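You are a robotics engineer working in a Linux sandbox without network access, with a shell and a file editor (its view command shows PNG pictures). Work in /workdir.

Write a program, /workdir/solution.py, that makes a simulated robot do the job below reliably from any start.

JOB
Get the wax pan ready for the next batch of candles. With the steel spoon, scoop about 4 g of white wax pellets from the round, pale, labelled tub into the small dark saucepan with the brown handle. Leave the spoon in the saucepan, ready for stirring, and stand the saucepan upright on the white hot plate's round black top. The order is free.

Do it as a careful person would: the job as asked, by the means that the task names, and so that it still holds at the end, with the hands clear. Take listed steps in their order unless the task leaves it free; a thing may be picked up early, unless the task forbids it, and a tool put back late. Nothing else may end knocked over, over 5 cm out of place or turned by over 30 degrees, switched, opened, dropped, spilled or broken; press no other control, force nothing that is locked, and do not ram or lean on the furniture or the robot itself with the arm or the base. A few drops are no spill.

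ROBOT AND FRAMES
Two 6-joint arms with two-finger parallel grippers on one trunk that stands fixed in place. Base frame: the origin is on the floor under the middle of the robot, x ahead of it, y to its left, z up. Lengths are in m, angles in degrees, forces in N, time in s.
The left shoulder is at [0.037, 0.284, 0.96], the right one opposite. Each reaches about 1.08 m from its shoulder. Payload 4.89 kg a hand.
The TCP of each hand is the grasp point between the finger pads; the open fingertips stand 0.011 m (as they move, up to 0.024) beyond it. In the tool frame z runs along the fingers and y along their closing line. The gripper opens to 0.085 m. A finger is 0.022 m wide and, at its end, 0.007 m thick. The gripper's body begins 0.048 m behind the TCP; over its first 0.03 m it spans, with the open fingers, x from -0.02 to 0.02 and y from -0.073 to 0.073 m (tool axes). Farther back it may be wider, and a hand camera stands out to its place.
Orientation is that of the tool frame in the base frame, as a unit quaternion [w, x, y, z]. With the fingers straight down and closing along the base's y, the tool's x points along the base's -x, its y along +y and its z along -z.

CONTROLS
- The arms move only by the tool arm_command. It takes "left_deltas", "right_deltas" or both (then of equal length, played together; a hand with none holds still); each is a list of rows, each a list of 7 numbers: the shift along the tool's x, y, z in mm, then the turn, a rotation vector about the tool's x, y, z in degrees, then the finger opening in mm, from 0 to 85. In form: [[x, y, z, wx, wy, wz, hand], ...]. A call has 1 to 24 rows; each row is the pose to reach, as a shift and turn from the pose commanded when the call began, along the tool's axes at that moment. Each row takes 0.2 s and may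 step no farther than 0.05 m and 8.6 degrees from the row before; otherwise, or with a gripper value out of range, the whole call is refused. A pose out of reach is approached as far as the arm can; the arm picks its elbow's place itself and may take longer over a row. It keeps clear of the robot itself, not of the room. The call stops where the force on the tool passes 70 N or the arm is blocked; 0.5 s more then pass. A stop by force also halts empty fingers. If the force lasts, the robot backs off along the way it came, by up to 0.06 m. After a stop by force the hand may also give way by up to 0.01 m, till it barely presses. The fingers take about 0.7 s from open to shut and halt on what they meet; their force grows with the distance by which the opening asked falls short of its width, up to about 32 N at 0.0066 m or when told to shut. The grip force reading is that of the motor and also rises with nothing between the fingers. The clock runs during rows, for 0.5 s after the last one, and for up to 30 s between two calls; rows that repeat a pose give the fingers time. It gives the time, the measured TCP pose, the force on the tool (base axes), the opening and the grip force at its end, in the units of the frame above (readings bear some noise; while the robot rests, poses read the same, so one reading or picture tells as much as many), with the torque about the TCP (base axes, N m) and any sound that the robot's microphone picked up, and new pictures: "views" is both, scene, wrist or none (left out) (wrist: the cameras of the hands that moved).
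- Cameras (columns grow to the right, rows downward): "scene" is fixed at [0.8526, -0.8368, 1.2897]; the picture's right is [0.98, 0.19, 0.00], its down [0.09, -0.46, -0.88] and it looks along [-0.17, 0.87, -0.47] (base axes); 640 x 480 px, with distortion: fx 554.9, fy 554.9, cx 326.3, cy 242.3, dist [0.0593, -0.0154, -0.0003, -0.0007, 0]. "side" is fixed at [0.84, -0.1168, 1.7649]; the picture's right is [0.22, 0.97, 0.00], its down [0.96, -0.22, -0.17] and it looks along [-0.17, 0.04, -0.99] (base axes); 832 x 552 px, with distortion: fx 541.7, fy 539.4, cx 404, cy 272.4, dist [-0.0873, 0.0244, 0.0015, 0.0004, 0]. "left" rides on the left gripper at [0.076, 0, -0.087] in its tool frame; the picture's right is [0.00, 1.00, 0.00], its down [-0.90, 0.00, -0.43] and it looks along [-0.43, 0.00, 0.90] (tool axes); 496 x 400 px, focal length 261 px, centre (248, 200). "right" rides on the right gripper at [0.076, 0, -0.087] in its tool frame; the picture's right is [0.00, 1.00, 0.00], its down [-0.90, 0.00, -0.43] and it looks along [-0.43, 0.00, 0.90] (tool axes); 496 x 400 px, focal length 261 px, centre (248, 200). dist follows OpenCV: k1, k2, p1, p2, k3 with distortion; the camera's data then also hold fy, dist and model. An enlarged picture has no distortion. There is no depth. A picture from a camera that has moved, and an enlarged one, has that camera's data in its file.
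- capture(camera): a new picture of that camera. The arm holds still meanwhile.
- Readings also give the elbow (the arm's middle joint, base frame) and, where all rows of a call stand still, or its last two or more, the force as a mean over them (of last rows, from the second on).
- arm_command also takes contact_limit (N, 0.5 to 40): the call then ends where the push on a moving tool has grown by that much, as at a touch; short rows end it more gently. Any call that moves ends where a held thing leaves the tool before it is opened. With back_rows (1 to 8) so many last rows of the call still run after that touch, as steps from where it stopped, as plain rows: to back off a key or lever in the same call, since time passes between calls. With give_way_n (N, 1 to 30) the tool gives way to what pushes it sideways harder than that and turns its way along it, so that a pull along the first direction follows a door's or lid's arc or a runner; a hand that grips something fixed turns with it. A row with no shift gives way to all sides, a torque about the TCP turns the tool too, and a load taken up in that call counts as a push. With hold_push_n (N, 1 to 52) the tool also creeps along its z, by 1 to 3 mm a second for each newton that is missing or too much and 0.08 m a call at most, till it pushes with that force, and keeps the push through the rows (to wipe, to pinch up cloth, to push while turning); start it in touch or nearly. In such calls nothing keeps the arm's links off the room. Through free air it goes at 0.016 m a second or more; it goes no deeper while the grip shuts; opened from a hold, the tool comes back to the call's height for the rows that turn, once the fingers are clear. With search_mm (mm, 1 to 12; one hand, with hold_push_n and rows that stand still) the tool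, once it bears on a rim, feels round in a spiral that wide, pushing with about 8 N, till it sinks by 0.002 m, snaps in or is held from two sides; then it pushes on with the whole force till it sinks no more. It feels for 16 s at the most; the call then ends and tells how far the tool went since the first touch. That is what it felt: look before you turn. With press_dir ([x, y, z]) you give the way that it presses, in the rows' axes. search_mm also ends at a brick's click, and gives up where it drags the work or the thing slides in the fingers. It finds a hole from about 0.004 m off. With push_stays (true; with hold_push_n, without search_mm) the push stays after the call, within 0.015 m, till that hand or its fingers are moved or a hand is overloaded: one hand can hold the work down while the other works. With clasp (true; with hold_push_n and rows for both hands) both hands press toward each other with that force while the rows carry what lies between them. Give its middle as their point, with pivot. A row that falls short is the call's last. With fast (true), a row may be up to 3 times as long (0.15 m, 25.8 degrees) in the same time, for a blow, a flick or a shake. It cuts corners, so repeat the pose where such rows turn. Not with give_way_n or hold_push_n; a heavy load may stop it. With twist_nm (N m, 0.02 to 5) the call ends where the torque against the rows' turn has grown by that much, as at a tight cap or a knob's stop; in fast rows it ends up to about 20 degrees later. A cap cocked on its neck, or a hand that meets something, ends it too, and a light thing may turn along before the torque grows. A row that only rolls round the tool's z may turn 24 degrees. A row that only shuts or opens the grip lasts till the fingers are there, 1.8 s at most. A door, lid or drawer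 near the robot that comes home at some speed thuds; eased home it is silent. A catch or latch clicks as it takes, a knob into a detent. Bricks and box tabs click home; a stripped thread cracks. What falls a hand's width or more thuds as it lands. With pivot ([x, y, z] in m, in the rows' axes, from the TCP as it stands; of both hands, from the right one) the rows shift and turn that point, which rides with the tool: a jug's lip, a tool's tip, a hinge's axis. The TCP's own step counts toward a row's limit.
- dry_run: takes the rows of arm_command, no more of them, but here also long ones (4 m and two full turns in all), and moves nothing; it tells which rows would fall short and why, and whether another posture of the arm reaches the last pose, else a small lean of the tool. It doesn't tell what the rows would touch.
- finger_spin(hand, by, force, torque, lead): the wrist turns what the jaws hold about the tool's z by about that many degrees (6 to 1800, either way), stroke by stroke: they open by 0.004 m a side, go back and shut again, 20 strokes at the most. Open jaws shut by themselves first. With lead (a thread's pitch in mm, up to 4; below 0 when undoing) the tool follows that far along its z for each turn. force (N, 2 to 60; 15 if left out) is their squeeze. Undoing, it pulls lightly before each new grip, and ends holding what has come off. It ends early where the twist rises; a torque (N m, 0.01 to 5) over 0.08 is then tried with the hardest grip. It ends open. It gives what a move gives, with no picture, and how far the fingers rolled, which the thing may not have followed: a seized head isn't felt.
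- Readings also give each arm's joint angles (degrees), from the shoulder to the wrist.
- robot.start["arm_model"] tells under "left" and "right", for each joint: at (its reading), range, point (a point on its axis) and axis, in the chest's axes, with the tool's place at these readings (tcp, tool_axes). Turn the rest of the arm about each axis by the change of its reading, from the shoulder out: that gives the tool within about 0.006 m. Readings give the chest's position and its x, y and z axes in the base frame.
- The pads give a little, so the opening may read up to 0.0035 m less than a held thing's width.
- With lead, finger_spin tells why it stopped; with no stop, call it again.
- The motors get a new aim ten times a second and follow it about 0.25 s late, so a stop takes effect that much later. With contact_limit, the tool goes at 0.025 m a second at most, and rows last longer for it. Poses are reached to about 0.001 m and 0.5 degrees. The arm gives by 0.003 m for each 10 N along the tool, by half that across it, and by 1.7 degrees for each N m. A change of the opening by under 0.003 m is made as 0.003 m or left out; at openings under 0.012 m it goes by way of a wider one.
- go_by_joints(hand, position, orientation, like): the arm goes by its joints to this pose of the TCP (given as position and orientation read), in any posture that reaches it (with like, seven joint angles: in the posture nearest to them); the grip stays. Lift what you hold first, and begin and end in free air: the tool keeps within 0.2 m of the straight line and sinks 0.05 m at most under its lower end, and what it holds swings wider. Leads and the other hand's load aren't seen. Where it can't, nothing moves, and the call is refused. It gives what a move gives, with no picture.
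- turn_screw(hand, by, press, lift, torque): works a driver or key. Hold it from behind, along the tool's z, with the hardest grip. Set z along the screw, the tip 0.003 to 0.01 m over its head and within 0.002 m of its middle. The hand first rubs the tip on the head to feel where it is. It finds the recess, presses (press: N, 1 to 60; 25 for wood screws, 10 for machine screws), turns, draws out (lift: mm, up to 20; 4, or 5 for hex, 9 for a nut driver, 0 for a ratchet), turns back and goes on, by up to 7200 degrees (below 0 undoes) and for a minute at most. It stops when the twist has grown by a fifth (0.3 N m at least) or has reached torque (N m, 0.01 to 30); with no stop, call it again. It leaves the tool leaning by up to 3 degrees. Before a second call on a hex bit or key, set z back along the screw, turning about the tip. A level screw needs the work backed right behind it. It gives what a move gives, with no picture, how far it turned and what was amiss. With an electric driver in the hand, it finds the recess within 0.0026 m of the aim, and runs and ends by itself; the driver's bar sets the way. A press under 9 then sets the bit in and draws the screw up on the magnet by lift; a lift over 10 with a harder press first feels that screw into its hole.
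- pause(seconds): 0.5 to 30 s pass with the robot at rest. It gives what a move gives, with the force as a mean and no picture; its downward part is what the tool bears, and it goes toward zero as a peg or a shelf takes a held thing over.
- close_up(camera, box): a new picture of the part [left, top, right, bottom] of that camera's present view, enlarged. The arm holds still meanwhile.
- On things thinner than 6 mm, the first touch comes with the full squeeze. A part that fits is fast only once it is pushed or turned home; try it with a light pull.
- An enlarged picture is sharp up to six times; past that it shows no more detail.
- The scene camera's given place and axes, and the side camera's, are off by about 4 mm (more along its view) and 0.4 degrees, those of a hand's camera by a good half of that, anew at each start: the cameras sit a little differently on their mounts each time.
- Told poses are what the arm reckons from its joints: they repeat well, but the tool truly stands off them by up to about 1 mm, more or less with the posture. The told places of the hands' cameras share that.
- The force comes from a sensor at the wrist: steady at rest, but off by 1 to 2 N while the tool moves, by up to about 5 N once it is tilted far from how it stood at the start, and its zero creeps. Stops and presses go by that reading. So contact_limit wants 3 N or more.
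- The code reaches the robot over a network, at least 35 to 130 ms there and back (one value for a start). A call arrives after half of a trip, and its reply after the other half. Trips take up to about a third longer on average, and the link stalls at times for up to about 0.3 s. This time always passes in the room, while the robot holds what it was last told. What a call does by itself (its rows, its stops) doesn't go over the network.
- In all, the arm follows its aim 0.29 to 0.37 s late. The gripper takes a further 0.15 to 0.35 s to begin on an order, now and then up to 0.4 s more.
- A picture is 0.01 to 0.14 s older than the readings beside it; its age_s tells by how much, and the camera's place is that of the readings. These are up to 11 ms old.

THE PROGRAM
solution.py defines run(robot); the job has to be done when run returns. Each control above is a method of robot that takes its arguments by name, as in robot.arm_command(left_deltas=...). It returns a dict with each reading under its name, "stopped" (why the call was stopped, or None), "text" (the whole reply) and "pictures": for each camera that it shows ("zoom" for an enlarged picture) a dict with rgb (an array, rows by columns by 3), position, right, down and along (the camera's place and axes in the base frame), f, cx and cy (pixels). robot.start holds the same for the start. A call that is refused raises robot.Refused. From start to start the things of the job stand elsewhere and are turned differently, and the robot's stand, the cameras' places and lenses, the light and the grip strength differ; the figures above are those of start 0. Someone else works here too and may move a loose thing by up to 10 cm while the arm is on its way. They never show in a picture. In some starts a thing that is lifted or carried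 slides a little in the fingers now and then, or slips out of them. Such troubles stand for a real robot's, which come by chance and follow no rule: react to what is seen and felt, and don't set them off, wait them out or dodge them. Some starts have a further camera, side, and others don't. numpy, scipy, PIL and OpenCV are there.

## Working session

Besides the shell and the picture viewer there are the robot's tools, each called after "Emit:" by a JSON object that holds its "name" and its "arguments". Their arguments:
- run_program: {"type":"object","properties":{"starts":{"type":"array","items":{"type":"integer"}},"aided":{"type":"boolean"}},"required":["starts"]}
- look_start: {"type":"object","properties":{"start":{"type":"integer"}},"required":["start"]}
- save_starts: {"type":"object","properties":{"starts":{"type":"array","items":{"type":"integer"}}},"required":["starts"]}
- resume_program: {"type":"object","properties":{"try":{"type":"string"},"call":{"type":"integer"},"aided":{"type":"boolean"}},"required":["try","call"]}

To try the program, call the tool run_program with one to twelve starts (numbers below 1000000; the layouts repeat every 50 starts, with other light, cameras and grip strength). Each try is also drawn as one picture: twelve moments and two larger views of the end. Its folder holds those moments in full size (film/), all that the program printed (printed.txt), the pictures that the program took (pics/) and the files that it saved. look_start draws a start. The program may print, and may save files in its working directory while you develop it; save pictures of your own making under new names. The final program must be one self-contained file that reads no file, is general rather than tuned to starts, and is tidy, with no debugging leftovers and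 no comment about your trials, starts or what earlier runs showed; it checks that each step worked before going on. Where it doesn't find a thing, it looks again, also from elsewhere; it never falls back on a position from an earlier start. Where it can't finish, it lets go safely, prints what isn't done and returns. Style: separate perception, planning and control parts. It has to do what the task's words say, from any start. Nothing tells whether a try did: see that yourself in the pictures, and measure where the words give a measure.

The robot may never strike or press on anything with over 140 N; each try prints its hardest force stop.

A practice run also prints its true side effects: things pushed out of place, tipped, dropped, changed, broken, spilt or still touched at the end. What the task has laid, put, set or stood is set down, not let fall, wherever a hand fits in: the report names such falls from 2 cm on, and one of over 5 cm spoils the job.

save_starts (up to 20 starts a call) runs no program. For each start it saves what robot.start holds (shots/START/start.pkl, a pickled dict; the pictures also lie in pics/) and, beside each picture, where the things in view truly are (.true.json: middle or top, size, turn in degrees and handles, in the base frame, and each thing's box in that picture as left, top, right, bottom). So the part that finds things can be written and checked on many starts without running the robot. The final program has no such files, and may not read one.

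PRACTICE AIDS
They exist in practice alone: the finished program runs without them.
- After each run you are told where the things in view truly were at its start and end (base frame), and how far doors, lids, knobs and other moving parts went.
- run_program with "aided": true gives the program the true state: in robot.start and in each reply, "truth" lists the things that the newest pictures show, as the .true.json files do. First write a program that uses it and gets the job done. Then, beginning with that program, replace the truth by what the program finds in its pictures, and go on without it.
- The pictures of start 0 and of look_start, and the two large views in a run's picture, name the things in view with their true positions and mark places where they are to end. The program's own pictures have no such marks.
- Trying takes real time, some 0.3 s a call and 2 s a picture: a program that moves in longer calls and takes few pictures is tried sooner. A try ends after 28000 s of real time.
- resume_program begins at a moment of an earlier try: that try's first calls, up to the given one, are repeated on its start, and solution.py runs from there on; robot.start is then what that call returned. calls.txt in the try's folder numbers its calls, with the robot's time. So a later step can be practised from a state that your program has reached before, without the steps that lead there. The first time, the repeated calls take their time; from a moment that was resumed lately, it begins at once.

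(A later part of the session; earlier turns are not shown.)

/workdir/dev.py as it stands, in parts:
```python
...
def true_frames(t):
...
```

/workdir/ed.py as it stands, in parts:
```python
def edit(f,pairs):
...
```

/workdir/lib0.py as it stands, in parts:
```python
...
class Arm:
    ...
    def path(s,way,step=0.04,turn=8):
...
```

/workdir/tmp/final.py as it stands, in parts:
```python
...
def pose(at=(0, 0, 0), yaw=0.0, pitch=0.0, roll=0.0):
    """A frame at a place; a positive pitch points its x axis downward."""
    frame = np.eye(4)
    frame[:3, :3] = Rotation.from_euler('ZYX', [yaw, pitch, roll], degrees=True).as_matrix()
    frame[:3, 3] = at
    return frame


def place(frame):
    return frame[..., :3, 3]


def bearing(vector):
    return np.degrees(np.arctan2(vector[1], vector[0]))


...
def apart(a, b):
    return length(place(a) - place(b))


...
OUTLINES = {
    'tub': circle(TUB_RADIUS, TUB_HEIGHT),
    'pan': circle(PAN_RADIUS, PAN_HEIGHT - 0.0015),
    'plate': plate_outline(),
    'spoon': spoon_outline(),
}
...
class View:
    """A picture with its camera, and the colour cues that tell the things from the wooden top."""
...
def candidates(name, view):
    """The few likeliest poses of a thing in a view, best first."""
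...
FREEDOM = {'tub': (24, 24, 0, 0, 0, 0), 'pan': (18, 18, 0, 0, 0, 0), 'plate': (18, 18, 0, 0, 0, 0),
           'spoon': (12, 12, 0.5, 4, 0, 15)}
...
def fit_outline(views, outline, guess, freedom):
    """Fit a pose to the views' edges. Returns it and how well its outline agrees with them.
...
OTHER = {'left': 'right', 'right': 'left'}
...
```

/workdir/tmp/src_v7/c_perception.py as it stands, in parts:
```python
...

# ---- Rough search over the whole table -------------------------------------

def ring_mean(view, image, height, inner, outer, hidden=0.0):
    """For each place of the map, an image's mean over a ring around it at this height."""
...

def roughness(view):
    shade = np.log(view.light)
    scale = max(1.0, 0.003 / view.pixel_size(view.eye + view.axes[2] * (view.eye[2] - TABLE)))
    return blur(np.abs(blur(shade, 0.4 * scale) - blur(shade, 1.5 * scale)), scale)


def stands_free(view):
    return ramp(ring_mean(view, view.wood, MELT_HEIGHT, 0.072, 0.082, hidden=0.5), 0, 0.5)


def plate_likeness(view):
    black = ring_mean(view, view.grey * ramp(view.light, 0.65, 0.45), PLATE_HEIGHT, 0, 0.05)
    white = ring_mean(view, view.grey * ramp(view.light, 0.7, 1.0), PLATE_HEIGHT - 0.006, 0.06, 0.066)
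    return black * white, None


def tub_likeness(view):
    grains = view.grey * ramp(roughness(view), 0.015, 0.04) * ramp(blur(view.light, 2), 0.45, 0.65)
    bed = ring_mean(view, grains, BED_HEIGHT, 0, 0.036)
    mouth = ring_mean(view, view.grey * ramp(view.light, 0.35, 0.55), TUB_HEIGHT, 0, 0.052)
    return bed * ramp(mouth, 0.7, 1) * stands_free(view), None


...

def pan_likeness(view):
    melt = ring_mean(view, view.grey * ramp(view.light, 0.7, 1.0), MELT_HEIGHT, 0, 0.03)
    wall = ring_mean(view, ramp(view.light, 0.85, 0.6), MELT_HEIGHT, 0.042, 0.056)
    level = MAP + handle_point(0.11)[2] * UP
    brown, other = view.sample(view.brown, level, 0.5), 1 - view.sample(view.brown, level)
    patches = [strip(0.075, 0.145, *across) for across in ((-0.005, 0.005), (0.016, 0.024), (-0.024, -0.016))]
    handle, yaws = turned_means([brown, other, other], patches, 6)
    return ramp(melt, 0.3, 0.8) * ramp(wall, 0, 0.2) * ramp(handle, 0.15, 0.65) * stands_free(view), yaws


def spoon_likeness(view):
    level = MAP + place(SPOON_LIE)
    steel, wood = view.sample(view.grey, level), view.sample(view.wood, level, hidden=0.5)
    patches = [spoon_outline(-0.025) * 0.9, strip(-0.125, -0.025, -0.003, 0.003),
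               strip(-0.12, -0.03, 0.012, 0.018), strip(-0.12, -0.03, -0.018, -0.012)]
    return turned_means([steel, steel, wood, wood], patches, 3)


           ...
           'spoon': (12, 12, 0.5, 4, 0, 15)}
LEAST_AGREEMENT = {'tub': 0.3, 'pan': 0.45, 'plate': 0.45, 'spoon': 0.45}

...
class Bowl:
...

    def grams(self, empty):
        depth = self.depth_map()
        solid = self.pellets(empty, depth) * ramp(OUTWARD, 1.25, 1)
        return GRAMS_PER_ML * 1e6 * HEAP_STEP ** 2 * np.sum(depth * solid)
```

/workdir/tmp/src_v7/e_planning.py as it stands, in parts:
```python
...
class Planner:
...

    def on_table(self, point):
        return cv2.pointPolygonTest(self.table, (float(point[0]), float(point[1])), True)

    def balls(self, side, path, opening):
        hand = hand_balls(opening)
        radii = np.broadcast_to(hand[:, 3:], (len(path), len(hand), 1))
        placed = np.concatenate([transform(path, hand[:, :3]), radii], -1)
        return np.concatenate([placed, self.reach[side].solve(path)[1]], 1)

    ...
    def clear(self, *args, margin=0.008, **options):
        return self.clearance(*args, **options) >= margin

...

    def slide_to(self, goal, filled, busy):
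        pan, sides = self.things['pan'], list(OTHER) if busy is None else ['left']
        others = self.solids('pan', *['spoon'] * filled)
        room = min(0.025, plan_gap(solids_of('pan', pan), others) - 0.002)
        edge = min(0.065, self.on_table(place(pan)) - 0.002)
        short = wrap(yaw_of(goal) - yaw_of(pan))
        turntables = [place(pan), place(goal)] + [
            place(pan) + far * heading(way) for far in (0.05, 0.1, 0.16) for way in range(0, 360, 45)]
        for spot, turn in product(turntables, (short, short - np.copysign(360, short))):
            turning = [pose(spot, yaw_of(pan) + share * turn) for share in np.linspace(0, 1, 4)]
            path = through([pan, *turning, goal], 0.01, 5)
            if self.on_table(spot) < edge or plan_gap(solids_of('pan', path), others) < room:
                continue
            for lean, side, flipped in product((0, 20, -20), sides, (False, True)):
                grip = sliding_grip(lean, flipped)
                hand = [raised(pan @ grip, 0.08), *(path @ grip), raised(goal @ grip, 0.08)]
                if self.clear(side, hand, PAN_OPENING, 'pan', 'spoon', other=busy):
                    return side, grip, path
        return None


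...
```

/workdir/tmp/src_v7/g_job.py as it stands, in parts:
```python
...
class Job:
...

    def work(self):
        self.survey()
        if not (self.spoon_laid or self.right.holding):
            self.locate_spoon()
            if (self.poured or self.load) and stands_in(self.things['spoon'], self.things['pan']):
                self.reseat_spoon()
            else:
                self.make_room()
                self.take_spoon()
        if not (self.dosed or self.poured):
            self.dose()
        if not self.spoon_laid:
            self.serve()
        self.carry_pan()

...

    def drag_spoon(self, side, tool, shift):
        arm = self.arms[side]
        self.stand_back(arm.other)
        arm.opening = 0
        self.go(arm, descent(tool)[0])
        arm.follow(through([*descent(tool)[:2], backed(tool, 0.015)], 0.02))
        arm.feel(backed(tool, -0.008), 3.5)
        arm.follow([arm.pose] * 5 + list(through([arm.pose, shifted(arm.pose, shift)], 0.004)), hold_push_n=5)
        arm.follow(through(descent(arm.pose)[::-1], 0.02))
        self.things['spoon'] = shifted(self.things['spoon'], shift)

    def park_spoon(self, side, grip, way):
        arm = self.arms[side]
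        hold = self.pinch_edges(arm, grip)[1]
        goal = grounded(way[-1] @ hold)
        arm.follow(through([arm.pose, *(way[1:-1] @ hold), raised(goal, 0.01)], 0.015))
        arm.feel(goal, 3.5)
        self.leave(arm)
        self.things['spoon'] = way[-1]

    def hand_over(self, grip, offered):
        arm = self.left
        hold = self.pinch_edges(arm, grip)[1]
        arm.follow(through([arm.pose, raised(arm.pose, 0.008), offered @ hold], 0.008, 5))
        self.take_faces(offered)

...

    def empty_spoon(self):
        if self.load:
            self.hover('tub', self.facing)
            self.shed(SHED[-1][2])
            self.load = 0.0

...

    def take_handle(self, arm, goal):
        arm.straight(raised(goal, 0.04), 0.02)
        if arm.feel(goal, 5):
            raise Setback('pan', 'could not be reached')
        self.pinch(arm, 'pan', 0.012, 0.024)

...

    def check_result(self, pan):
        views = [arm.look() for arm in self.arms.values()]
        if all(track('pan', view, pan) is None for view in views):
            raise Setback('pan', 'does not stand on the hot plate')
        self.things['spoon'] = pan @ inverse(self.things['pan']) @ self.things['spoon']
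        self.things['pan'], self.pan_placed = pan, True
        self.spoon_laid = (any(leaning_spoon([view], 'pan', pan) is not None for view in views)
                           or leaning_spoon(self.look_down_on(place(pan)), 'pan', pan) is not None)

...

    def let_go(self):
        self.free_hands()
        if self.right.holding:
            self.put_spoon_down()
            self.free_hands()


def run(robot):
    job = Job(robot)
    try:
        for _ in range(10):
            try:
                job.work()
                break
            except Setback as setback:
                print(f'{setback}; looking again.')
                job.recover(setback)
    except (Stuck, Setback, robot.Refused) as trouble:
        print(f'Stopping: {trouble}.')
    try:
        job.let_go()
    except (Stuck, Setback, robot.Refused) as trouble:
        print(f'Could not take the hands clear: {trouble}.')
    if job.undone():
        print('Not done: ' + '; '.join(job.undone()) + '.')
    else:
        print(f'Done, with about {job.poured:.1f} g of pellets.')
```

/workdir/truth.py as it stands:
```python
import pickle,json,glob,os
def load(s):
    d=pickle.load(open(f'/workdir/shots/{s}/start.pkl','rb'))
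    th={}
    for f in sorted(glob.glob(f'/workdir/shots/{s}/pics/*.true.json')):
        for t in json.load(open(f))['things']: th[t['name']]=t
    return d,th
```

```bash
cd /workdir; grep "find pan [0-9]" runs/03[0-9]*/log.txt | awk '{ if ($12<0.8) print }' | cut -c1-170; grep "find tub [0-9]" runs/03[0-9]*/log.txt | awk '{ if ($12<0.65) print }' | cut -c1-170;  grep "find" runs/039_start21/log.txt | cut -c1-100
```

```text
runs/031_start2/log.txt:  find pan 930.1 -56.0 760.0 103.8 0.0 0.0 best agree 0.50 true 908.8 -53.3 825.0 106.0 0.0 0.0
runs/032_start1/log.txt:  find pan 790.2 -284.0 760.0 -50.5 0.0 0.0 best agree 0.47 true 577.6 220.0 760.0 3.0 0.0 0.0
runs/039_start23/log.txt:  find pan 1143.4 246.1 760.0 -128.8 0.0 0.0 best agree 0.55 true None
runs/039_start32/log.txt:  find pan 1041.1 378.5 760.0 -56.1 0.0 0.0 best agree 0.46 true None
runs/031_start5/log.txt:  find tub 760.6 131.6 760.0 0.0 0.0 0.0 best agree 0.30 true 679.0 -24.0 760.0 0.0 0.0 0.0
  find tub 711.0 -355.1 760.0 0.0 0.0 0.0 best agree 0.71 true None
  find pan 672.2 -116.0 760.0 81.7 0.0 0.0 best agree 0.91 true None
  find plate 951.3 -2.9 760.0 40.2 0.0 0.0 best agree 0.96 true None
  find spoon 877.8 -96.5 771.5 92.1 0.0 0.0 best agree 0.73 true None
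  find tub None best agree 0.00 true None
  find pan None best agree 0.25 true None
  find tub None best agree 0.00 true None
  find pan None best agree 0.89 true None
  find tub None best agree 0.00 true None
  find pan None best agree 0.22 true None
```

```bash
cd /workdir; for n in tub pan plate spoon; do echo $n; grep -H "track $n" runs/03[0-9]*/log.txt runs/029*/log.txt | awk '{print $5, $1, ($6=="None")}' | sort -n | head -14 | sed 's/runs.//; s/.log.txt://' | tr '\n' ';'; echo; done; grep -h inhand runs/03*/log.txt | awk '{print $NF}' | sort -n | head -8 | tr '\n' ' '; for n in tub pan plate spoon; do echo; echo find $n; grep -H "find $n [0-9]" runs/03[0-9]*/log.txt runs/029*/log.txt | awk '{print $12, $1}' | sort -n | head -8 | sed 's/runs.//; s/.log.txt://' | tr '\n' ';'; done; cat t_find.py t_surv.py
```

```text
tub
0.03 032_start13 1;0.67 032_start1 0;0.71 032_start1 0;0.72 032_start1 0;0.72 032_start1 0;0.73 032_start1 0;0.76 031_start2 0;0.76 031_start2 0;0.76 032_start1 0;0.76 032_start13 0;0.78 032_start13 0;0.78 034_start1 0;0.79 032_start13 0;0.79 032_start13 0;
pan
0.06 032_start13 1;0.63 035_start54 0;0.68 030_start12 0;0.69 030_start57 0;0.75 031_start5 0;0.75 032_start34 0;0.76 030_start14 0;0.76 032_start2 0;0.78 030_start6 0;0.78 031_start0 0;0.78 031_start3 0;0.78 032_start18 0;0.78 039_start22 0;0.79 030_start16 0;
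plate
0.73 031_start0 0;0.75 039_start21 0;0.76 030_start58 0;0.78 032_start35 0;0.80 035_start8 0;0.86 035_start5 0;0.86 035_start59 0;0.86 035_start9 0;0.87 031_start3 0;0.87 031_start5 0;0.87 032_start18 0;0.87 032_start30 0;0.87 032_start30 0;0.88 030_start12 0;
spoon
0.01 030_start15 1;0.01 030_start15 1;0.06 031_start13 1;0.06 032_start13 1;0.09 030_start15 1;0.22 030_start15 1;0.27 030_start15 1;0.68 030_start15 0;0.69 030_start6 0;0.69 031_start6 0;0.71 039_start23 0;0.73 030_start12 0;0.73 030_start59 0;0.73 032_start29 0;
0.77 0.77 0.78 0.81 0.81 0.82 0.82 0.82 
find tub
0.30 031_start5;0.71 039_start21;0.72 039_start19;0.78 030_start54;0.78 030_start54;0.78 031_start0;0.78 031_start54;0.78 035_start54;
find pan
0.46 039_start32;0.47 032_start1;0.50 031_start2;0.55 039_start23;0.81 031_start5;0.81 032_start2;0.81 032_start6;0.82 031_start5;
find plate
0.96 039_start21;0.97 029_start0;0.97 029_start1;0.97 029_start2;0.97 029_start5;0.97 030_start12;0.97 030_start13;0.97 030_start14;
find spoon
0.45 036_start34;0.48 030_start15;0.48 030_start15;0.49 030_start15;0.50 030_start15;0.70 032_start15;0.71 030_start15;0.71 039_start36;from dev import *
cams=sys.argv[1].split(',')
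res={}
t0=time.time()
for s in range(int(sys.argv[2]),int(sys.argv[3])):
    d,t=load(s); T=true_frames(t)
    for c in cams:
        v=View(d['pictures'][c],c in('left','right'))
        for n in T:
            DEBUG.clear(); f=find(n,[v]); vis=v.project(transform(T[n],OUTLINES[n]))[1].mean()
            for _,l,su,fr in DEBUG:
                if fr is None: continue
                e=(place(fr)-place(T[n]))*1000; good=length(e)<12
                res.setdefault((n,good),[]).append([l,su,e[0],e[1],wrap(yaw_of(fr)-yaw_of(T[n]))])
            if (f is None and vis>0.95) or (f is not None and apart(f,T[n])>0.012): print(s,c,n,'vis',round(vis,2),'MISS' if f is None else ('WRONG',((place(f)-place(T[n]))*1000).round()),[(round(float(l),2),round(float(su),2)) for _,l,su,fr in DEBUG])
for k,v in sorted(res.items()): print(k,len(v),np.percentile(v,[0,50,100],axis=0).T.round(2).tolist())
print(time.time()-t0)
from dev import *
for r in sys.argv[1:]:
    s=int(r.split('start')[1])%50; d,t=load(s); T=true_frames(t)
    ps=[p for p in pics(r) if p['cam'] in OTHER and p['call']>0]
    for p in ps[:5]:
        v=View(p['pic']); o=[]
        for n in T:
            DEBUG.clear(); t0=time.time(); find(n,[v]); vis=v.project(transform(T[n],OUTLINES[n]))[1].mean()
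            o.append((n,round(float(vis),1),[(round(float(l),2),round(float(a),2),None if f is None else round(float(apart(f,T[n]))*1000)) for _,l,a,f in DEBUG]))
        print(r,p['cam'],[x for x in o if x[1]>0.3 or x[2]])
```

```bash
cd /workdir; cat > t_find.py <<'EOF'
from dev import *
import dev
res={}
for s in range(int(sys.argv[1]),int(sys.argv[2])):
    d,t=load(s); T=true_frames(t)
    for c in d['pictures']:
        if c in OTHER: continue
        v=View(d['pictures'][c],False)
        for n in ('tub','pan','plate'):
            if n not in T: continue
            for l,g in candidates(n,v):
                if n=='plate': g=pose(place(g),bearing(place(g)-v.eye))
                f,a=fit_outline([v],OUTLINES[n],g,FREEDOM[n])
                res.setdefault((c,n,bool(apart(f,T[n])<0.02)),[]).append([a,l])
for k,v in sorted(res.items()): print(k,len(v),np.percentile(v,[0,20,50,80,100],axis=0).T.round(2).tolist())
EOF
time python t_find.py 0 40
```

```text
('scene', 'pan', False) 47 [[0.06, 0.2, 0.3, 0.39, 0.45], [0.4, 0.44, 0.54, 0.7, 0.96]]
('scene', 'pan', True) 50 [[0.79, 0.91, 0.92, 0.94, 0.95], [0.41, 0.63, 0.87, 0.99, 1.0]]
('scene', 'plate', False) 13 [[0.08, 0.27, 0.88, 0.92, 0.92], [0.42, 0.45, 0.59, 0.65, 0.67]]
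('scene', 'plate', True) 81 [[0.33, 0.91, 0.94, 0.95, 0.96], [0.4, 0.56, 0.62, 0.67, 0.76]]
('scene', 'tub', False) 57 [[0.0, 0.02, 0.07, 0.2, 0.6], [0.5, 0.56, 0.63, 0.74, 0.93]]
('scene', 'tub', True) 63 [[0.12, 0.55, 0.75, 0.83, 0.87], [0.52, 0.62, 0.7, 0.8, 0.93]]
('side', 'pan', False) 5 [[0.11, 0.12, 0.14, 0.15, 0.18], [0.66, 0.71, 0.83, 0.87, 1.0]]
('side', 'pan', True) 115 [[0.32, 0.88, 0.91, 0.93, 0.95], [0.6, 0.99, 1.0, 1.0, 1.0]]
('side', 'plate', False) 9 [[0.25, 0.3, 0.34, 0.43, 0.46], [0.42, 0.43, 0.53, 0.54, 0.81]]
('side', 'plate', True) 69 [[0.79, 0.93, 0.96, 0.97, 0.97], [0.4, 0.42, 0.97, 0.98, 0.99]]
('side', 'tub', False) 40 [[0.14, 0.16, 0.17, 0.2, 0.25], [0.42, 0.57, 0.66, 0.78, 0.87]]
('side', 'tub', True) 79 [[0.73, 0.78, 0.83, 0.86, 0.89], [0.4, 0.62, 0.94, 0.99, 1.0]]
real	3m23.033s
user	3m9.398s
sys	0m6.764s
```

```bash
cd /workdir; cat > tmp/e1.py <<'EOF'
import sys; sys.path.insert(0,'/workdir')
from ed import edit
def doc(sig,text,ind='    '): return (sig+'\n', sig+'\n'+ind+'"""'+text+'"""\n')
edit('/workdir/src/c_perception.py',[
("LEAST_AGREEMENT = {'tub': 0.3, 'pan': 0.45, 'plate': 0.45, 'spoon': 0.45}","LEAST_AGREEMENT = {'tub': 0.5, 'pan': 0.56, 'plate': 0.56, 'spoon': 0.45}"),
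doc("def roughness(view):","How grainy the picture is, at the scale of a pellet."),
doc("def stands_free(view):","For each place of the map, how surely bare wood surrounds a vessel there."),
doc("def plate_likeness(view):","A black disc on a white top."),
doc("def tub_likeness(view):","Pale grains inside a pale, round mouth."),
doc("def pan_likeness(view):","White wax inside a dark wall, with a brown handle that sticks out."),
doc("def spoon_likeness(view):","A steel bowl and handle, with wood on both sides."),
("# ---- Rough search over the whole table -------------------------------------\n","# ---- Rough search over the whole table -------------------------------------\n# A likeness is a score for each place of the map, with the best yaw there unless the thing is round.\n"),
doc("    def grams(self, empty):","The weight of the heap of pellets, from its volume.",' '*8),
])
edit('/workdir/src/e_planning.py',[
doc("    def balls(self, side, path, opening):","For each tool pose, the balls that cover hand, wrist and forearm.",' '*8),
doc("    def on_table(self, point):","How far a point lies inside the table's edge.",' '*8),
doc("    def slide_to(self, goal, filled, busy):","Hand, grip and the pan's path to this goal, by way of a spot where there is room to turn it.",' '*8),
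])
edit('/workdir/src/g_job.py',[
doc("    def work(self):","Do whatever steps remain.",' '*8),
doc("    def drag_spoon(self, side, tool, shift):","Press lightly on the spoon with shut fingertips and draw it along the table.",' '*8),
doc("    def park_spoon(self, side, grip, way):","Pick the spoon up and lay it down at the end of this way.",' '*8),
doc("    def hand_over(self, grip, offered):","The left hand tilts the spoon up, and the right one takes it.",' '*8),
doc("    def empty_spoon(self):","Tip whatever may be on the spoon back into the tub.",' '*8),
doc("    def take_handle(self, arm, goal):","Feel down over the pan's handle and pinch it.",' '*8),
doc("    def check_result(self, pan):","See that the pan stands where it was set down, and that the spoon still leans in it.",' '*8),
doc("    def let_go(self):","Set down all that is held, and take the hands clear.",' '*8),
doc("def run(robot):","Do the job, looking again after each setback; let go and tell what is left if it can't be finished."),
])
EOF
python tmp/e1.py; awk 'length>120{print FILENAME": "FNR": "length}' src/*.py; sh build.sh; cp -r src tmp/src_v8
```

```text
2 Done, with about 4.0 g of pellets.
     161 80 sc se
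```

Emit:
{"name": "run_program", "arguments": {"starts": [38,39,65,78,84,60,61,67,115,128,134,101], "aided": false}}

```text
start 38: the program ran to its end; ended at 376 s after 221 calls; force stops 0; side effects: spilled 4 ml or g; something was spilt; picture: runs/040_start38/film.png
truly, at the start (base frame, m): steel spoon middle [0.88, -0.051, 0.769], turned -84.0 degrees; wax pellet tub middle [0.685, -0.136, 0.798], turned -92.0 degrees; wax pan middle [0.706, 0.219, 0.793], turned 30.0 degrees; hot plate ring top [0.933, 0.111, 0.826], turned -84.0 degrees; hot plate knob middle [0.849, 0.074, 0.792], turned to 0.0 degrees (shut 0.0, open 240.0)
truly, at the end (base frame, m): steel spoon middle [0.899, 0.103, 0.871], turned -173.0 degrees; wax pellet tub middle [0.685, -0.135, 0.798], turned -92.0 degrees; wax pan middle [0.924, 0.159, 0.859], turned 100.0 degrees; hot plate ring top [0.933, 0.111, 0.826], turned -84.0 degrees; hot plate middle [0.928, 0.112, 0.794], turned -82.0 degrees; hot plate knob middle [0.849, 0.074, 0.792], turned to 0.0 degrees (shut 0.0, open 240.0); square felt mat middle [0.937, 0.114, 0.761], its own corners [[0.835, 0.198, 0.761], [0.856, 0.012, 0.761], [1.037, 0.032, 0.761], [1.016, 0.218, 0.761]], 100% lying open; wax-filled foil mould middle [0.967, -0.087, 0.767], turned 99.0 degrees; foil mould middle [1.013, -0.018, 0.767], turned 151.0 degrees; foil mould middle [1.003, -0.066, 0.767], turned 134.0 degrees; lilac paint jar lid middle [1.077, 0.348, 0.817], turned -70.0 degrees; orange pen middle [1.16, 0.226, 0.835], turned -155.0 degrees; hot plate cord middle [0.979, 0.402, 0.797]; yellow pen middle [1.16, 0.24, 0.834], turned -74.0 degrees; foil mould middle [1.047, -0.041, 0.767], turned -129.0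 degrees; pink marker middle [1.166, 0.223, 0.837], turned 71.0 degrees
truly, parts that move: hot plate knob turns from 0 (shut) to 240 (open) degrees: 0 at the start, 0 to 0 on the way, 0 at the end; blue socket switch turns from -13 (shut) to 13 (open) degrees: 13 at the start, 13 to 13 on the way, 13 at the end
The spoon slipped out of the fingers; looking again.
The pan slipped out of the fingers; looking again.
Done, with about 3.7 g of pellets.

start 39: the program ran to its end; ended at 254 s after 136 calls; force stops 0; side effects: none; picture: runs/040_start39/film.png
truly, at the start (base frame, m): steel spoon middle [0.903, -0.162, 0.769], turned -95.0 degrees; wax pellet tub middle [0.648, -0.311, 0.798], turned -56.0 degrees; wax pan middle [0.777, 0.235, 0.793], turned -36.0 degrees; hot plate ring top [0.987, -0.014, 0.826], turned -95.0 degrees
truly, at the end (base frame, m): steel spoon middle [0.967, -0.052, 0.871], turned -113.0 degrees; wax pellet tub middle [0.647, -0.311, 0.798], turned -57.0 degrees; wax pan middle [0.968, 0.032, 0.858], turned 110.0 degrees; hot plate ring top [0.987, -0.014, 0.826], turned -95.0 degrees; hot plate middle [0.983, -0.011, 0.793], turned -93.0 degrees; hot plate knob middle [0.898, -0.034, 0.792], turned to 0.0 degrees (shut 0.0, open 240.0); square felt mat middle [0.991, -0.011, 0.761], its own corners [[0.907, 0.09, 0.761], [0.892, -0.096, 0.761], [1.074, -0.111, 0.761], [1.089, 0.075, 0.761]], 100% lying open; wax-filled foil mould middle [0.982, -0.215, 0.767], turned 88.0 degrees; foil mould middle [1.04, -0.155, 0.767], turned 140.0 degrees; foil mould middle [1.021, -0.2, 0.767], turned 123.0 degrees; foil mould middle [1.07, -0.184, 0.767], turned -140.0 degrees; foil mould middle [1.039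, -0.248, 0.767], turned -75.0 degrees; foil mould middle [1.074, -0.226, 0.767], turned -92.0 degrees; lilac paint jar lid middle [1.174, 0.191, 0.817], turned -81.0 degrees; hot plate cord middle [1.088, 0.263, 0.797]; orange pen middle [1.232, 0.056, 0.835], turned -166.0 degrees
truly, parts that move: hot plate knob turns from 0 (shut) to 240 (open) degrees: 0 at the start, 0 to 0 on the way, 0 at the end; blue socket switch turns from -13 (shut) to 13 (open) degrees: 13 at the start, 13 to 13 on the way, 13 at the end; second yellow socket switch turns from -13 (shut) to 13 (open) degrees: 13 at the start, 13 to 13 on the way, 13 at the end; green socket switch turns from -13 (shut) to 13 (open) degrees: 13 at the start, 13 to 13 on the way, 13 at the end; red socket switch turns from -13 (shut) to 13 (open) degrees: 13 at the start, 13 to 13 on the way, 13 at the end
Done, with about 4.1 g of pellets.

start 65: the program ran to its end; ended at 242 s after 138 calls; force stops 0; side effects: none; picture: runs/040_start65/film.png
truly, at the start (base frame, m): steel spoon middle [0.853, -0.231, 0.769], turned -94.0 degrees; wax pellet tub middle [0.735, -0.28, 0.798], turned -46.0 degrees; wax pan middle [0.669, 0.073, 0.793], turned 53.0 degrees; hot plate ring top [0.935, -0.081, 0.826], turned -94.0 degrees
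truly, at the end (base frame, m): steel spoon middle [0.944, -0.121, 0.87], turned -69.0 degrees; wax pellet tub middle [0.735, -0.278, 0.798], turned -46.0 degrees; wax pan middle [0.932, -0.031, 0.858], turned 90.0 degrees; hot plate ring top [0.935, -0.081, 0.826], turned -94.0 degrees; hot plate middle [0.93, -0.078, 0.793], turned -92.0 degrees; hot plate knob middle [0.845, -0.103, 0.792], turned to 0.0 degrees (shut 0.0, open 240.0); square felt mat middle [0.938, -0.078, 0.761], its own corners [[0.853, 0.022, 0.761], [0.841, -0.165, 0.761], [1.023, -0.177, 0.761], [1.034, 0.01, 0.761]], 100% lying open; lilac paint jar lid middle [1.117, 0.128, 0.817], turned -80.0 degrees; hot plate cord middle [1.031, 0.197, 0.797]; foil mould middle [0.99, -0.221, 0.767], turned 141.0 degrees; orange pen middle [1.178, -0.007, 0.835], turned -165.0 degrees; wax-filled foil mould middle [0.933, -0.282, 0.767], turned 89.0 degrees; yellow pen middle [1.18, 0.006, 0.834], turned -84.0 degrees; pencil middle [1.182, 0.016, 0.838], turned -136.0 degrees; pink marker middle [1.184, -0.012, 0.837], turned 61.0 degrees; stencil brush middle [1.19, 0.011, 0.863], turned 156.0 degrees
truly, parts that move: hot plate knob turns from 0 (shut) to 240 (open) degrees: 0 at the start, 0 to 0 on the way, 0 at the end; blue socket switch turns from -13 (shut) to 13 (open) degrees: 13 at the start, 13 to 13 on the way, 13 at the end
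Done, with about 4.3 g of pellets.

start 78: the program ran to its end; ended at 230 s after 124 calls; force stops 0; side effects: none; picture: runs/040_start78/film.png
truly, at the start (base frame, m): steel spoon middle [0.89, -0.124, 0.769], turned -92.0 degrees; wax pellet tub middle [0.782, -0.179, 0.798], turned -177.0 degrees; wax pan middle [0.736, 0.088, 0.793], turned 47.0 degrees; hot plate ring top [0.966, 0.029, 0.826], turned -92.0 degrees
truly, at the end (base frame, m): steel spoon middle [0.976, -0.012, 0.87], turned -70.0 degrees; wax pellet tub middle [0.782, -0.177, 0.798], turned -177.0 degrees; wax pan middle [0.961, 0.079, 0.858], turned 95.0 degrees; hot plate ring top [0.966, 0.029, 0.826], turned -92.0 degrees; hot plate middle [0.961, 0.031, 0.794], turned -90.0 degrees; hot plate knob middle [0.878, 0.004, 0.792], turned to 0.0 degrees (shut 0.0, open 240.0); square felt mat middle [0.97, 0.032, 0.761], its own corners [[0.88, 0.128, 0.761], [0.876, -0.059, 0.761], [1.058, -0.064, 0.761], [1.063, 0.123, 0.761]], 100% lying open; wax-filled foil mould middle [0.972, -0.172, 0.767], turned 91.0 degrees; foil mould middle [1.027, -0.11, 0.767], turned 143.0 degrees; foil mould middle [1.01, -0.156, 0.767], turned 126.0 degrees; lilac paint jar lid middle [1.141, 0.244, 0.817], turned -78.0 degrees; hot plate cord middle [1.052, 0.31, 0.797]; foil mould middle [1.058, -0.137, 0.767], turned -137.0 degrees; orange pen middle [1.206, 0.111, 0.835], turned -163.0 degrees; yellow pen middle [1.208, 0.125, 0.834], turned -82.0 degrees; pencil middle [1.21, 0.134, 0.838], turned -134.0 degrees
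truly, parts that move: hot plate knob turns from 0 (shut) to 240 (open) degrees: 0 at the start, 0 to 0 on the way, 0 at the end
Done, with about 3.9 g of pellets.

start 84: the program ran to its end; ended at 302 s after 184 calls; force stops 0; side effects: none; picture: runs/040_start84/film.png
truly, at the start (base frame, m): steel spoon middle [0.883, -0.034, 0.769], turned -85.0 degrees; wax pellet tub middle [0.768, -0.073, 0.798], turned -109.0 degrees; wax pan middle [0.704, 0.452, 0.793], turned 94.0 degrees; hot plate ring top [0.939, 0.127, 0.826], turned -85.0 degrees; phone charger middle [0.819, 0.586, 0.771], turned -87.0 degrees
truly, at the end (base frame, m): steel spoon middle [0.923, 0.086, 0.871], turned -118.0 degrees; wax pellet tub middle [0.768, -0.075, 0.798], turned -110.0 degrees; wax pan middle [0.933, 0.176, 0.859], turned 96.0 degrees; hot plate ring top [0.939, 0.127, 0.826], turned -85.0 degrees; hot plate middle [0.934, 0.128, 0.794], turned -83.0 degrees; hot plate knob middle [0.855, 0.091, 0.792], turned to 0.0 degrees (shut 0.0, open 240.0); square felt mat middle [0.943, 0.13, 0.761], its own corners [[0.842, 0.215, 0.761], [0.86, 0.029, 0.761], [1.041, 0.046, 0.761], [1.024, 0.232, 0.761]], 100% lying open; wax-filled foil mould middle [0.97, -0.072, 0.767], turned 98.0 degrees; foil mould middle [1.005, -0.051, 0.767], turned 133.0 degrees; foil mould middle [1.016, -0.003, 0.767], turned 150.0 degrees; lilac paint jar lid middle [1.087, 0.362, 0.817], turned -71.0 degrees; orange pen middle [1.167, 0.238, 0.835], turned -156.0 degrees; hot plate cord middle [0.99, 0.417, 0.797]; yellow pen middle [1.167, 0.252, 0.834], turned -75.0 degrees; pink marker middle [1.174, 0.235, 0.837], turned 70.0 degrees; pencil middle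 [1.168, 0.261, 0.838], turned -127.0 degrees
truly, parts that move: hot plate knob turns from 0 (shut) to 240 (open) degrees: 0 at the start, 0 to 0 on the way, 0 at the end; blue socket switch turns from -13 (shut) to 13 (open) degrees: 13 at the start, 13 to 13 on the way, 13 at the end; second yellow socket switch turns from -13 (shut) to 13 (open) degrees: 13 at the start, 13 to 13 on the way, 13 at the end
Done, with about 4.2 g of pellets.

start 60: the program ran to its end; ended at 327 s after 201 calls; force stops 0; side effects: none; picture: runs/040_start60/film.png
truly, at the start (base frame, m): steel spoon middle [0.888, -0.156, 0.769], turned -90.0 degrees; wax pellet tub middle [0.754, -0.235, 0.798], turned -79.0 degrees; wax pan middle [0.736, 0.043, 0.793], turned 113.0 degrees; hot plate ring top [0.958, 0.0, 0.826], turned -90.0 degrees
truly, at the end (base frame, m): steel spoon middle [0.941, -0.038, 0.87], turned -117.0 degrees; wax pellet tub middle [0.755, -0.237, 0.798], turned -79.0 degrees; wax pan middle [0.94, 0.046, 0.858], turned 110.0 degrees; hot plate ring top [0.958, 0.0, 0.826], turned -90.0 degrees; hot plate middle [0.953, 0.002, 0.793], turned -88.0 degrees; hot plate knob middle [0.871, -0.029, 0.792], turned to 0.0 degrees (shut 0.0, open 240.0); square felt mat middle [0.962, 0.003, 0.761], its own corners [[0.869, 0.096, 0.761], [0.871, -0.091, 0.761], [1.053, -0.09, 0.761], [1.052, 0.097, 0.761]], 100% lying open; wax-filled foil mould middle [0.972, -0.201, 0.767], turned 93.0 degrees; foil mould middle [1.024, -0.137, 0.767], turned 145.0 degrees; foil mould middle [1.009, -0.183, 0.767], turned 128.0 degrees; foil mould middle [1.056, -0.163, 0.767], turned -135.0 degrees; lilac paint jar lid middle [1.125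, 0.221, 0.817], turned -76.0 degrees; hot plate cord middle [1.034, 0.284, 0.797]; foil mould middle [1.031, -0.229, 0.767], turned -69.0 degrees; orange pen middle [1.195, 0.091, 0.835], turned -160.0 degrees; foil mould middle [1.064, -0.203, 0.767], turned -87.0 degrees
truly, parts that move: hot plate knob turns from 0 (shut) to 240 (open) degrees: 0 at the start, 0 to 0 on the way, 0 at the end; blue socket switch turns from -13 (shut) to 13 (open) degrees: 13 at the start, 13 to 13 on the way, 13 at the end; second yellow socket switch turns from -13 (shut) to 13 (open) degrees: 13 at the start, 13 to 13 on the way, 13 at the end
Done, with about 4.2 g of pellets.

start 61: the program ran to its end; ended at 266 s after 175 calls; force stops 0; side effects: none; picture: runs/040_start61/film.png
truly, at the start (base frame, m): steel spoon middle [0.864, -0.159, 0.769], turned -92.0 degrees; wax pellet tub middle [0.649, -0.227, 0.798], turned 103.0 degrees; wax pan middle [0.701, -0.003, 0.793], turned 69.0 degrees; hot plate ring top [0.942, -0.006, 0.826], turned -93.0 degrees
truly, at the end (base frame, m): steel spoon middle [0.917, -0.04, 0.87], turned -130.0 degrees; wax pellet tub middle [0.649, -0.228, 0.798], turned 102.0 degrees; wax pan middle [0.94, 0.044, 0.858], turned 89.0 degrees; hot plate ring top [0.942, -0.006, 0.826], turned -93.0 degrees; hot plate middle [0.937, -0.004, 0.793], turned -90.0 degrees; hot plate knob middle [0.853, -0.03, 0.792], turned to 0.0 degrees (shut 0.0, open 240.0); square felt mat middle [0.946, -0.003, 0.761], its own corners [[0.857, 0.094, 0.761], [0.85, -0.093, 0.761], [1.032, -0.1, 0.761], [1.04, 0.087, 0.761]], 100% lying open; wax-filled foil mould middle [0.946, -0.207, 0.767], turned 90.0 degrees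; foil mould middle [0.984, -0.191, 0.767], turned 126.0 degrees; foil mould middle [1.001, -0.146, 0.767], turned 142.0 degrees; lilac paint jar lid middle [1.119, 0.207, 0.817], turned -79.0 degrees; orange pen middle [1.183, 0.074, 0.835], turned -163.0 degrees; hot plate cord middle [1.031, 0.274, 0.797]; foil mould middle [1.032, -0.173, 0.767], turned -138.0 degrees; yellow pen middle [1.185, 0.087, 0.834], turned -83.0 degrees; foil mould middle [1.004, -0.238, 0.767], turned -72.0 degrees
truly, parts that move: hot plate knob turns from 0 (shut) to 240 (open) degrees: 0 at the start, 0 to 0 on the way, 0 at the end
Done, with about 3.8 g of pellets.

start 67: the program ran to its end; ended at 222 s after 133 calls; force stops 0; side effects: none; picture: runs/040_start67/film.png
truly, at the start (base frame, m): steel spoon middle [0.873, -0.002, 0.769], turned -84.0 degrees; wax pellet tub middle [0.759, -0.115, 0.798], turned -149.0 degrees; wax pan middle [0.596, 0.154, 0.793], turned 89.0 degrees; hot plate ring top [0.928, 0.159, 0.826], turned -85.0 degrees; hot plate knob middle [0.844, 0.123, 0.792], turned to 0.0 degrees (shut 0.0, open 240.0)
truly, at the end (base frame, m): steel spoon middle [0.919, 0.113, 0.871], turned -103.0 degrees; wax pellet tub middle [0.759, -0.114, 0.798], turned -149.0 degrees; wax pan middle [0.927, 0.208, 0.859], turned 90.0 degrees; hot plate ring top [0.928, 0.159, 0.826], turned -85.0 degrees; hot plate middle [0.923, 0.16, 0.794], turned -82.0 degrees; hot plate knob middle [0.844, 0.122, 0.792], turned to 0.0 degrees (shut 0.0, open 240.0); square felt mat middle [0.932, 0.163, 0.761], its own corners [[0.831, 0.247, 0.761], [0.85, 0.061, 0.761], [1.031, 0.079, 0.761], [1.012, 0.265, 0.761]], 100% lying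 open; lilac paint jar lid middle [1.075, 0.395, 0.817], turned -71.0 degrees; orange pen middle [1.156, 0.272, 0.835], turned -155.0 degrees; foil mould middle [1.006, 0.029, 0.767], turned 150.0 degrees; yellow pen middle [1.156, 0.285, 0.834], turned -75.0 degrees; wax-filled foil mould middle [0.96, -0.04, 0.767], turned 98.0 degrees; pencil middle [1.157, 0.295, 0.838], turned -127.0 degrees; pink marker middle [1.163, 0.268, 0.837], turned 70.0 degrees; stencil brush middle [1.165, 0.292, 0.863], turned 165.0 degrees; hot plate cord middle [0.978, 0.449, 0.798]
truly, parts that move: hot plate knob turns from 0 (shut) to 240 (open) degrees: 0 at the start, 0 to 0 on the way, 0 at the end
Done, with about 4.2 g of pellets.

start 115: the program ran to its end; ended at 327 s after 187 calls; force stops 0; side effects: none; picture: runs/040_start115/film.png
truly, at the start (base frame, m): steel spoon middle [0.853, -0.231, 0.769], turned -94.0 degrees; wax pellet tub middle [0.735, -0.28, 0.798], turned -46.0 degrees; wax pan middle [0.669, 0.073, 0.793], turned 53.0 degrees; hot plate ring top [0.935, -0.081, 0.826], turned -94.0 degrees
truly, at the end (base frame, m): steel spoon middle [0.948, -0.118, 0.87], turned -64.0 degrees; wax pellet tub middle [0.734, -0.279, 0.798], turned -46.0 degrees; wax pan middle [0.932, -0.03, 0.858], turned 90.0 degrees; hot plate ring top [0.935, -0.081, 0.826], turned -94.0 degrees; hot plate middle [0.93, -0.079, 0.793], turned -92.0 degrees; hot plate knob middle [0.845, -0.103, 0.792], turned to 0.0 degrees (shut 0.0, open 240.0); square felt mat middle [0.939, -0.078, 0.761], its own corners [[0.853, 0.022, 0.761], [0.841, -0.165, 0.761], [1.023, -0.177, 0.761], [1.035, 0.01, 0.761]], 100% lying open; lilac paint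 jar lid middle [1.117, 0.128, 0.817], turned -80.0 degrees; foil mould middle [0.99, -0.221, 0.767], turned 141.0 degrees; wax-filled foil mould middle [0.933, -0.282, 0.767], turned 89.0 degrees; hot plate cord middle [1.031, 0.197, 0.797]; foil mould middle [0.972, -0.267, 0.767], turned 124.0 degrees; orange pen middle [1.178, -0.007, 0.835], turned -165.0 degrees; yellow pen middle [1.18, 0.006, 0.834], turned -84.0 degrees; pencil middle [1.182, 0.016, 0.838], turned -136.0 degrees; pink marker middle [1.184, -0.012, 0.837], turned 61.0 degrees
truly, parts that move: hot plate knob turns from 0 (shut) to 240 (open) degrees: 0 at the start, 0 to 0 on the way, 0 at the end; blue socket switch turns from -13 (shut) to 13 (open) degrees: 13 at the start, 13 to 13 on the way, 13 at the end
The spoon was not between the fingers; looking again.
Done, with about 3.7 g of pellets.

start 128: the program ran to its end; ended at 273 s after 149 calls; force stops 0; side effects: none; picture: runs/040_start128/film.png
truly, at the start (base frame, m): steel spoon middle [0.89, -0.124, 0.769], turned -92.0 degrees; wax pellet tub middle [0.782, -0.179, 0.798], turned -177.0 degrees; wax pan middle [0.736, 0.088, 0.793], turned 47.0 degrees; hot plate ring top [0.966, 0.029, 0.826], turned -92.0 degrees
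truly, at the end (base frame, m): steel spoon middle [0.985, -0.002, 0.87], turned -57.0 degrees; wax pellet tub middle [0.782, -0.179, 0.798], turned -177.0 degrees; wax pan middle [0.96, 0.083, 0.858], turned 95.0 degrees; hot plate ring top [0.966, 0.029, 0.826], turned -92.0 degrees; hot plate middle [0.961, 0.031, 0.793], turned -90.0 degrees; hot plate knob middle [0.878, 0.004, 0.792], turned to -0.0 degrees (shut 0.0, open 240.0); square felt mat middle [0.97, 0.032, 0.761], its own corners [[0.881, 0.128, 0.761], [0.876, -0.059, 0.761], [1.058, -0.064, 0.761], [1.063, 0.123, 0.761]], 100% lying open; foil mould middle [1.027, -0.11, 0.767], turned 143.0 degrees; wax-filled foil mould middle [0.972, -0.172, 0.767], turned 91.0 degrees; lilac paint jar lid middle [1.141, 0.244, 0.817], turned -78.0 degrees; foil mould middle [1.01, -0.156, 0.767], turned 126.0 degrees; hot plate cord middle [1.052, 0.311, 0.797]; orange pen middle [1.206, 0.111, 0.835], turned -163.0 degrees; yellow pen middle [1.208, 0.125, 0.834], turned -82.0 degrees; pencil middle [1.21, 0.134, 0.838], turned -134.0 degrees; pink marker middle [1.212, 0.107, 0.837], turned 63.0 degrees
truly, parts that move: hot plate knob turns from 0 (shut) to 240 (open) degrees: 0 at the start, 0 to 0 on the way, -0 at the end
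The spoon slipped out of the fingers; looking again.
Done, with about 4.2 g of pellets.

start 134: the program ran to its end; ended at 308 s after 178 calls; force stops 0; side effects: none; picture: runs/040_start134/film.png
truly, at the start (base frame, m): steel spoon middle [0.883, -0.034, 0.769], turned -85.0 degrees; wax pellet tub middle [0.768, -0.073, 0.798], turned -109.0 degrees; wax pan middle [0.704, 0.452, 0.793], turned 94.0 degrees; hot plate ring top [0.939, 0.127, 0.826], turned -85.0 degrees
truly, at the end (base frame, m): steel spoon middle [0.926, 0.088, 0.87], turned -114.0 degrees; wax pellet tub middle [0.769, -0.073, 0.798], turned -109.0 degrees; wax pan middle [0.933, 0.177, 0.858], turned 96.0 degrees; hot plate ring top [0.939, 0.126, 0.826], turned -85.0 degrees; hot plate middle [0.934, 0.128, 0.794], turned -82.0 degrees; hot plate knob middle [0.855, 0.09, 0.792], turned to 0.0 degrees (shut 0.0, open 240.0); square felt mat middle [0.943, 0.13, 0.761], its own corners [[0.842, 0.215, 0.761], [0.86, 0.028, 0.761], [1.042, 0.046, 0.761], [1.023, 0.232, 0.761]], 100% lying open; wax-filled foil mould middle [0.97, -0.072, 0.767], turned 98.0 degrees; foil mould middle [1.016, -0.003, 0.767], turned 150.0 degrees; foil mould middle [1.005, -0.051, 0.767], turned 133.0 degrees; lilac paint jar lid middle [1.087, 0.362, 0.817], turned -71.0 degrees; orange pen middle [1.167, 0.238, 0.835], turned -156.0 degrees; hot plate cord middle [0.99, 0.417, 0.798]; yellow pen middle [1.167, 0.252, 0.834], turned -75.0 degrees; pencil middle [1.168, 0.261, 0.838], turned -127.0 degrees; pink marker middle [1.174, 0.235, 0.837], turned 70.0 degrees
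truly, parts that move: hot plate knob turns from 0 (shut) to 240 (open) degrees: 0 at the start, 0 to 0 on the way, 0 at the end; blue socket switch turns from -13 (shut) to 13 (open) degrees: 13 at the start, 13 to 13 on the way, 13 at the end; second yellow socket switch turns from -13 (shut) to 13 (open) degrees: 13 at the start, 13 to 13 on the way, 13 at the end
Done, with about 4.1 g of pellets.

start 101: the program ran to its end; ended at 278 s after 177 calls; force stops 0; side effects: none; picture: runs/040_start101/film.png
truly, at the start (base frame, m): steel spoon middle [0.835, -0.109, 0.769], turned -89.0 degrees; wax pellet tub middle [0.767, -0.27, 0.798], turned -172.0 degrees; wax pan middle [0.635, 0.223, 0.793], turned 3.0 degrees; hot plate ring top [0.905, 0.047, 0.826], turned -90.0 degrees
truly, at the end (base frame, m): steel spoon middle [0.937, 0.032, 0.87], turned -12.0 degrees; wax pellet tub middle [0.767, -0.27, 0.798], turned -172.0 degrees; wax pan middle [0.888, 0.094, 0.858], turned 105.0 degrees; hot plate ring top [0.905, 0.047, 0.826], turned -90.0 degrees; hot plate middle [0.9, 0.049, 0.794], turned -87.0 degrees; hot plate knob middle [0.817, 0.018, 0.792], turned to 0.0 degrees (shut 0.0, open 240.0); square felt mat middle [0.909, 0.05, 0.761], its own corners [[0.815, 0.143, 0.761], [0.818, -0.044, 0.761], [1.0, -0.042, 0.761], [0.998, 0.145, 0.761]], 100% lying open; wax-filled foil mould middle [0.919, -0.154, 0.767], turned 93.0 degrees; foil mould middle [0.971, -0.089, 0.767], turned 145.0 degrees; foil mould middle [0.956, -0.136, 0.767], turned 129.0 degrees; foil mould middle [1.003, -0.115, 0.767], turned -135.0 degrees; lilac paint jar lid middle [1.071, 0.269, 0.817], turned -76.0 degrees; hot plate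 cord middle [0.979, 0.332, 0.797]; foil mould middle [0.979, -0.182, 0.767], turned -69.0 degrees; foil mould middle [1.011, -0.156, 0.767], turned -87.0 degrees; orange pen middle [1.141, 0.139, 0.835], turned -160.0 degrees
truly, parts that move: hot plate knob turns from 0 (shut) to 240 (open) degrees: 0 at the start, 0 to 0 on the way, 0 at the end
Done, with about 4.4 g of pellets.
```

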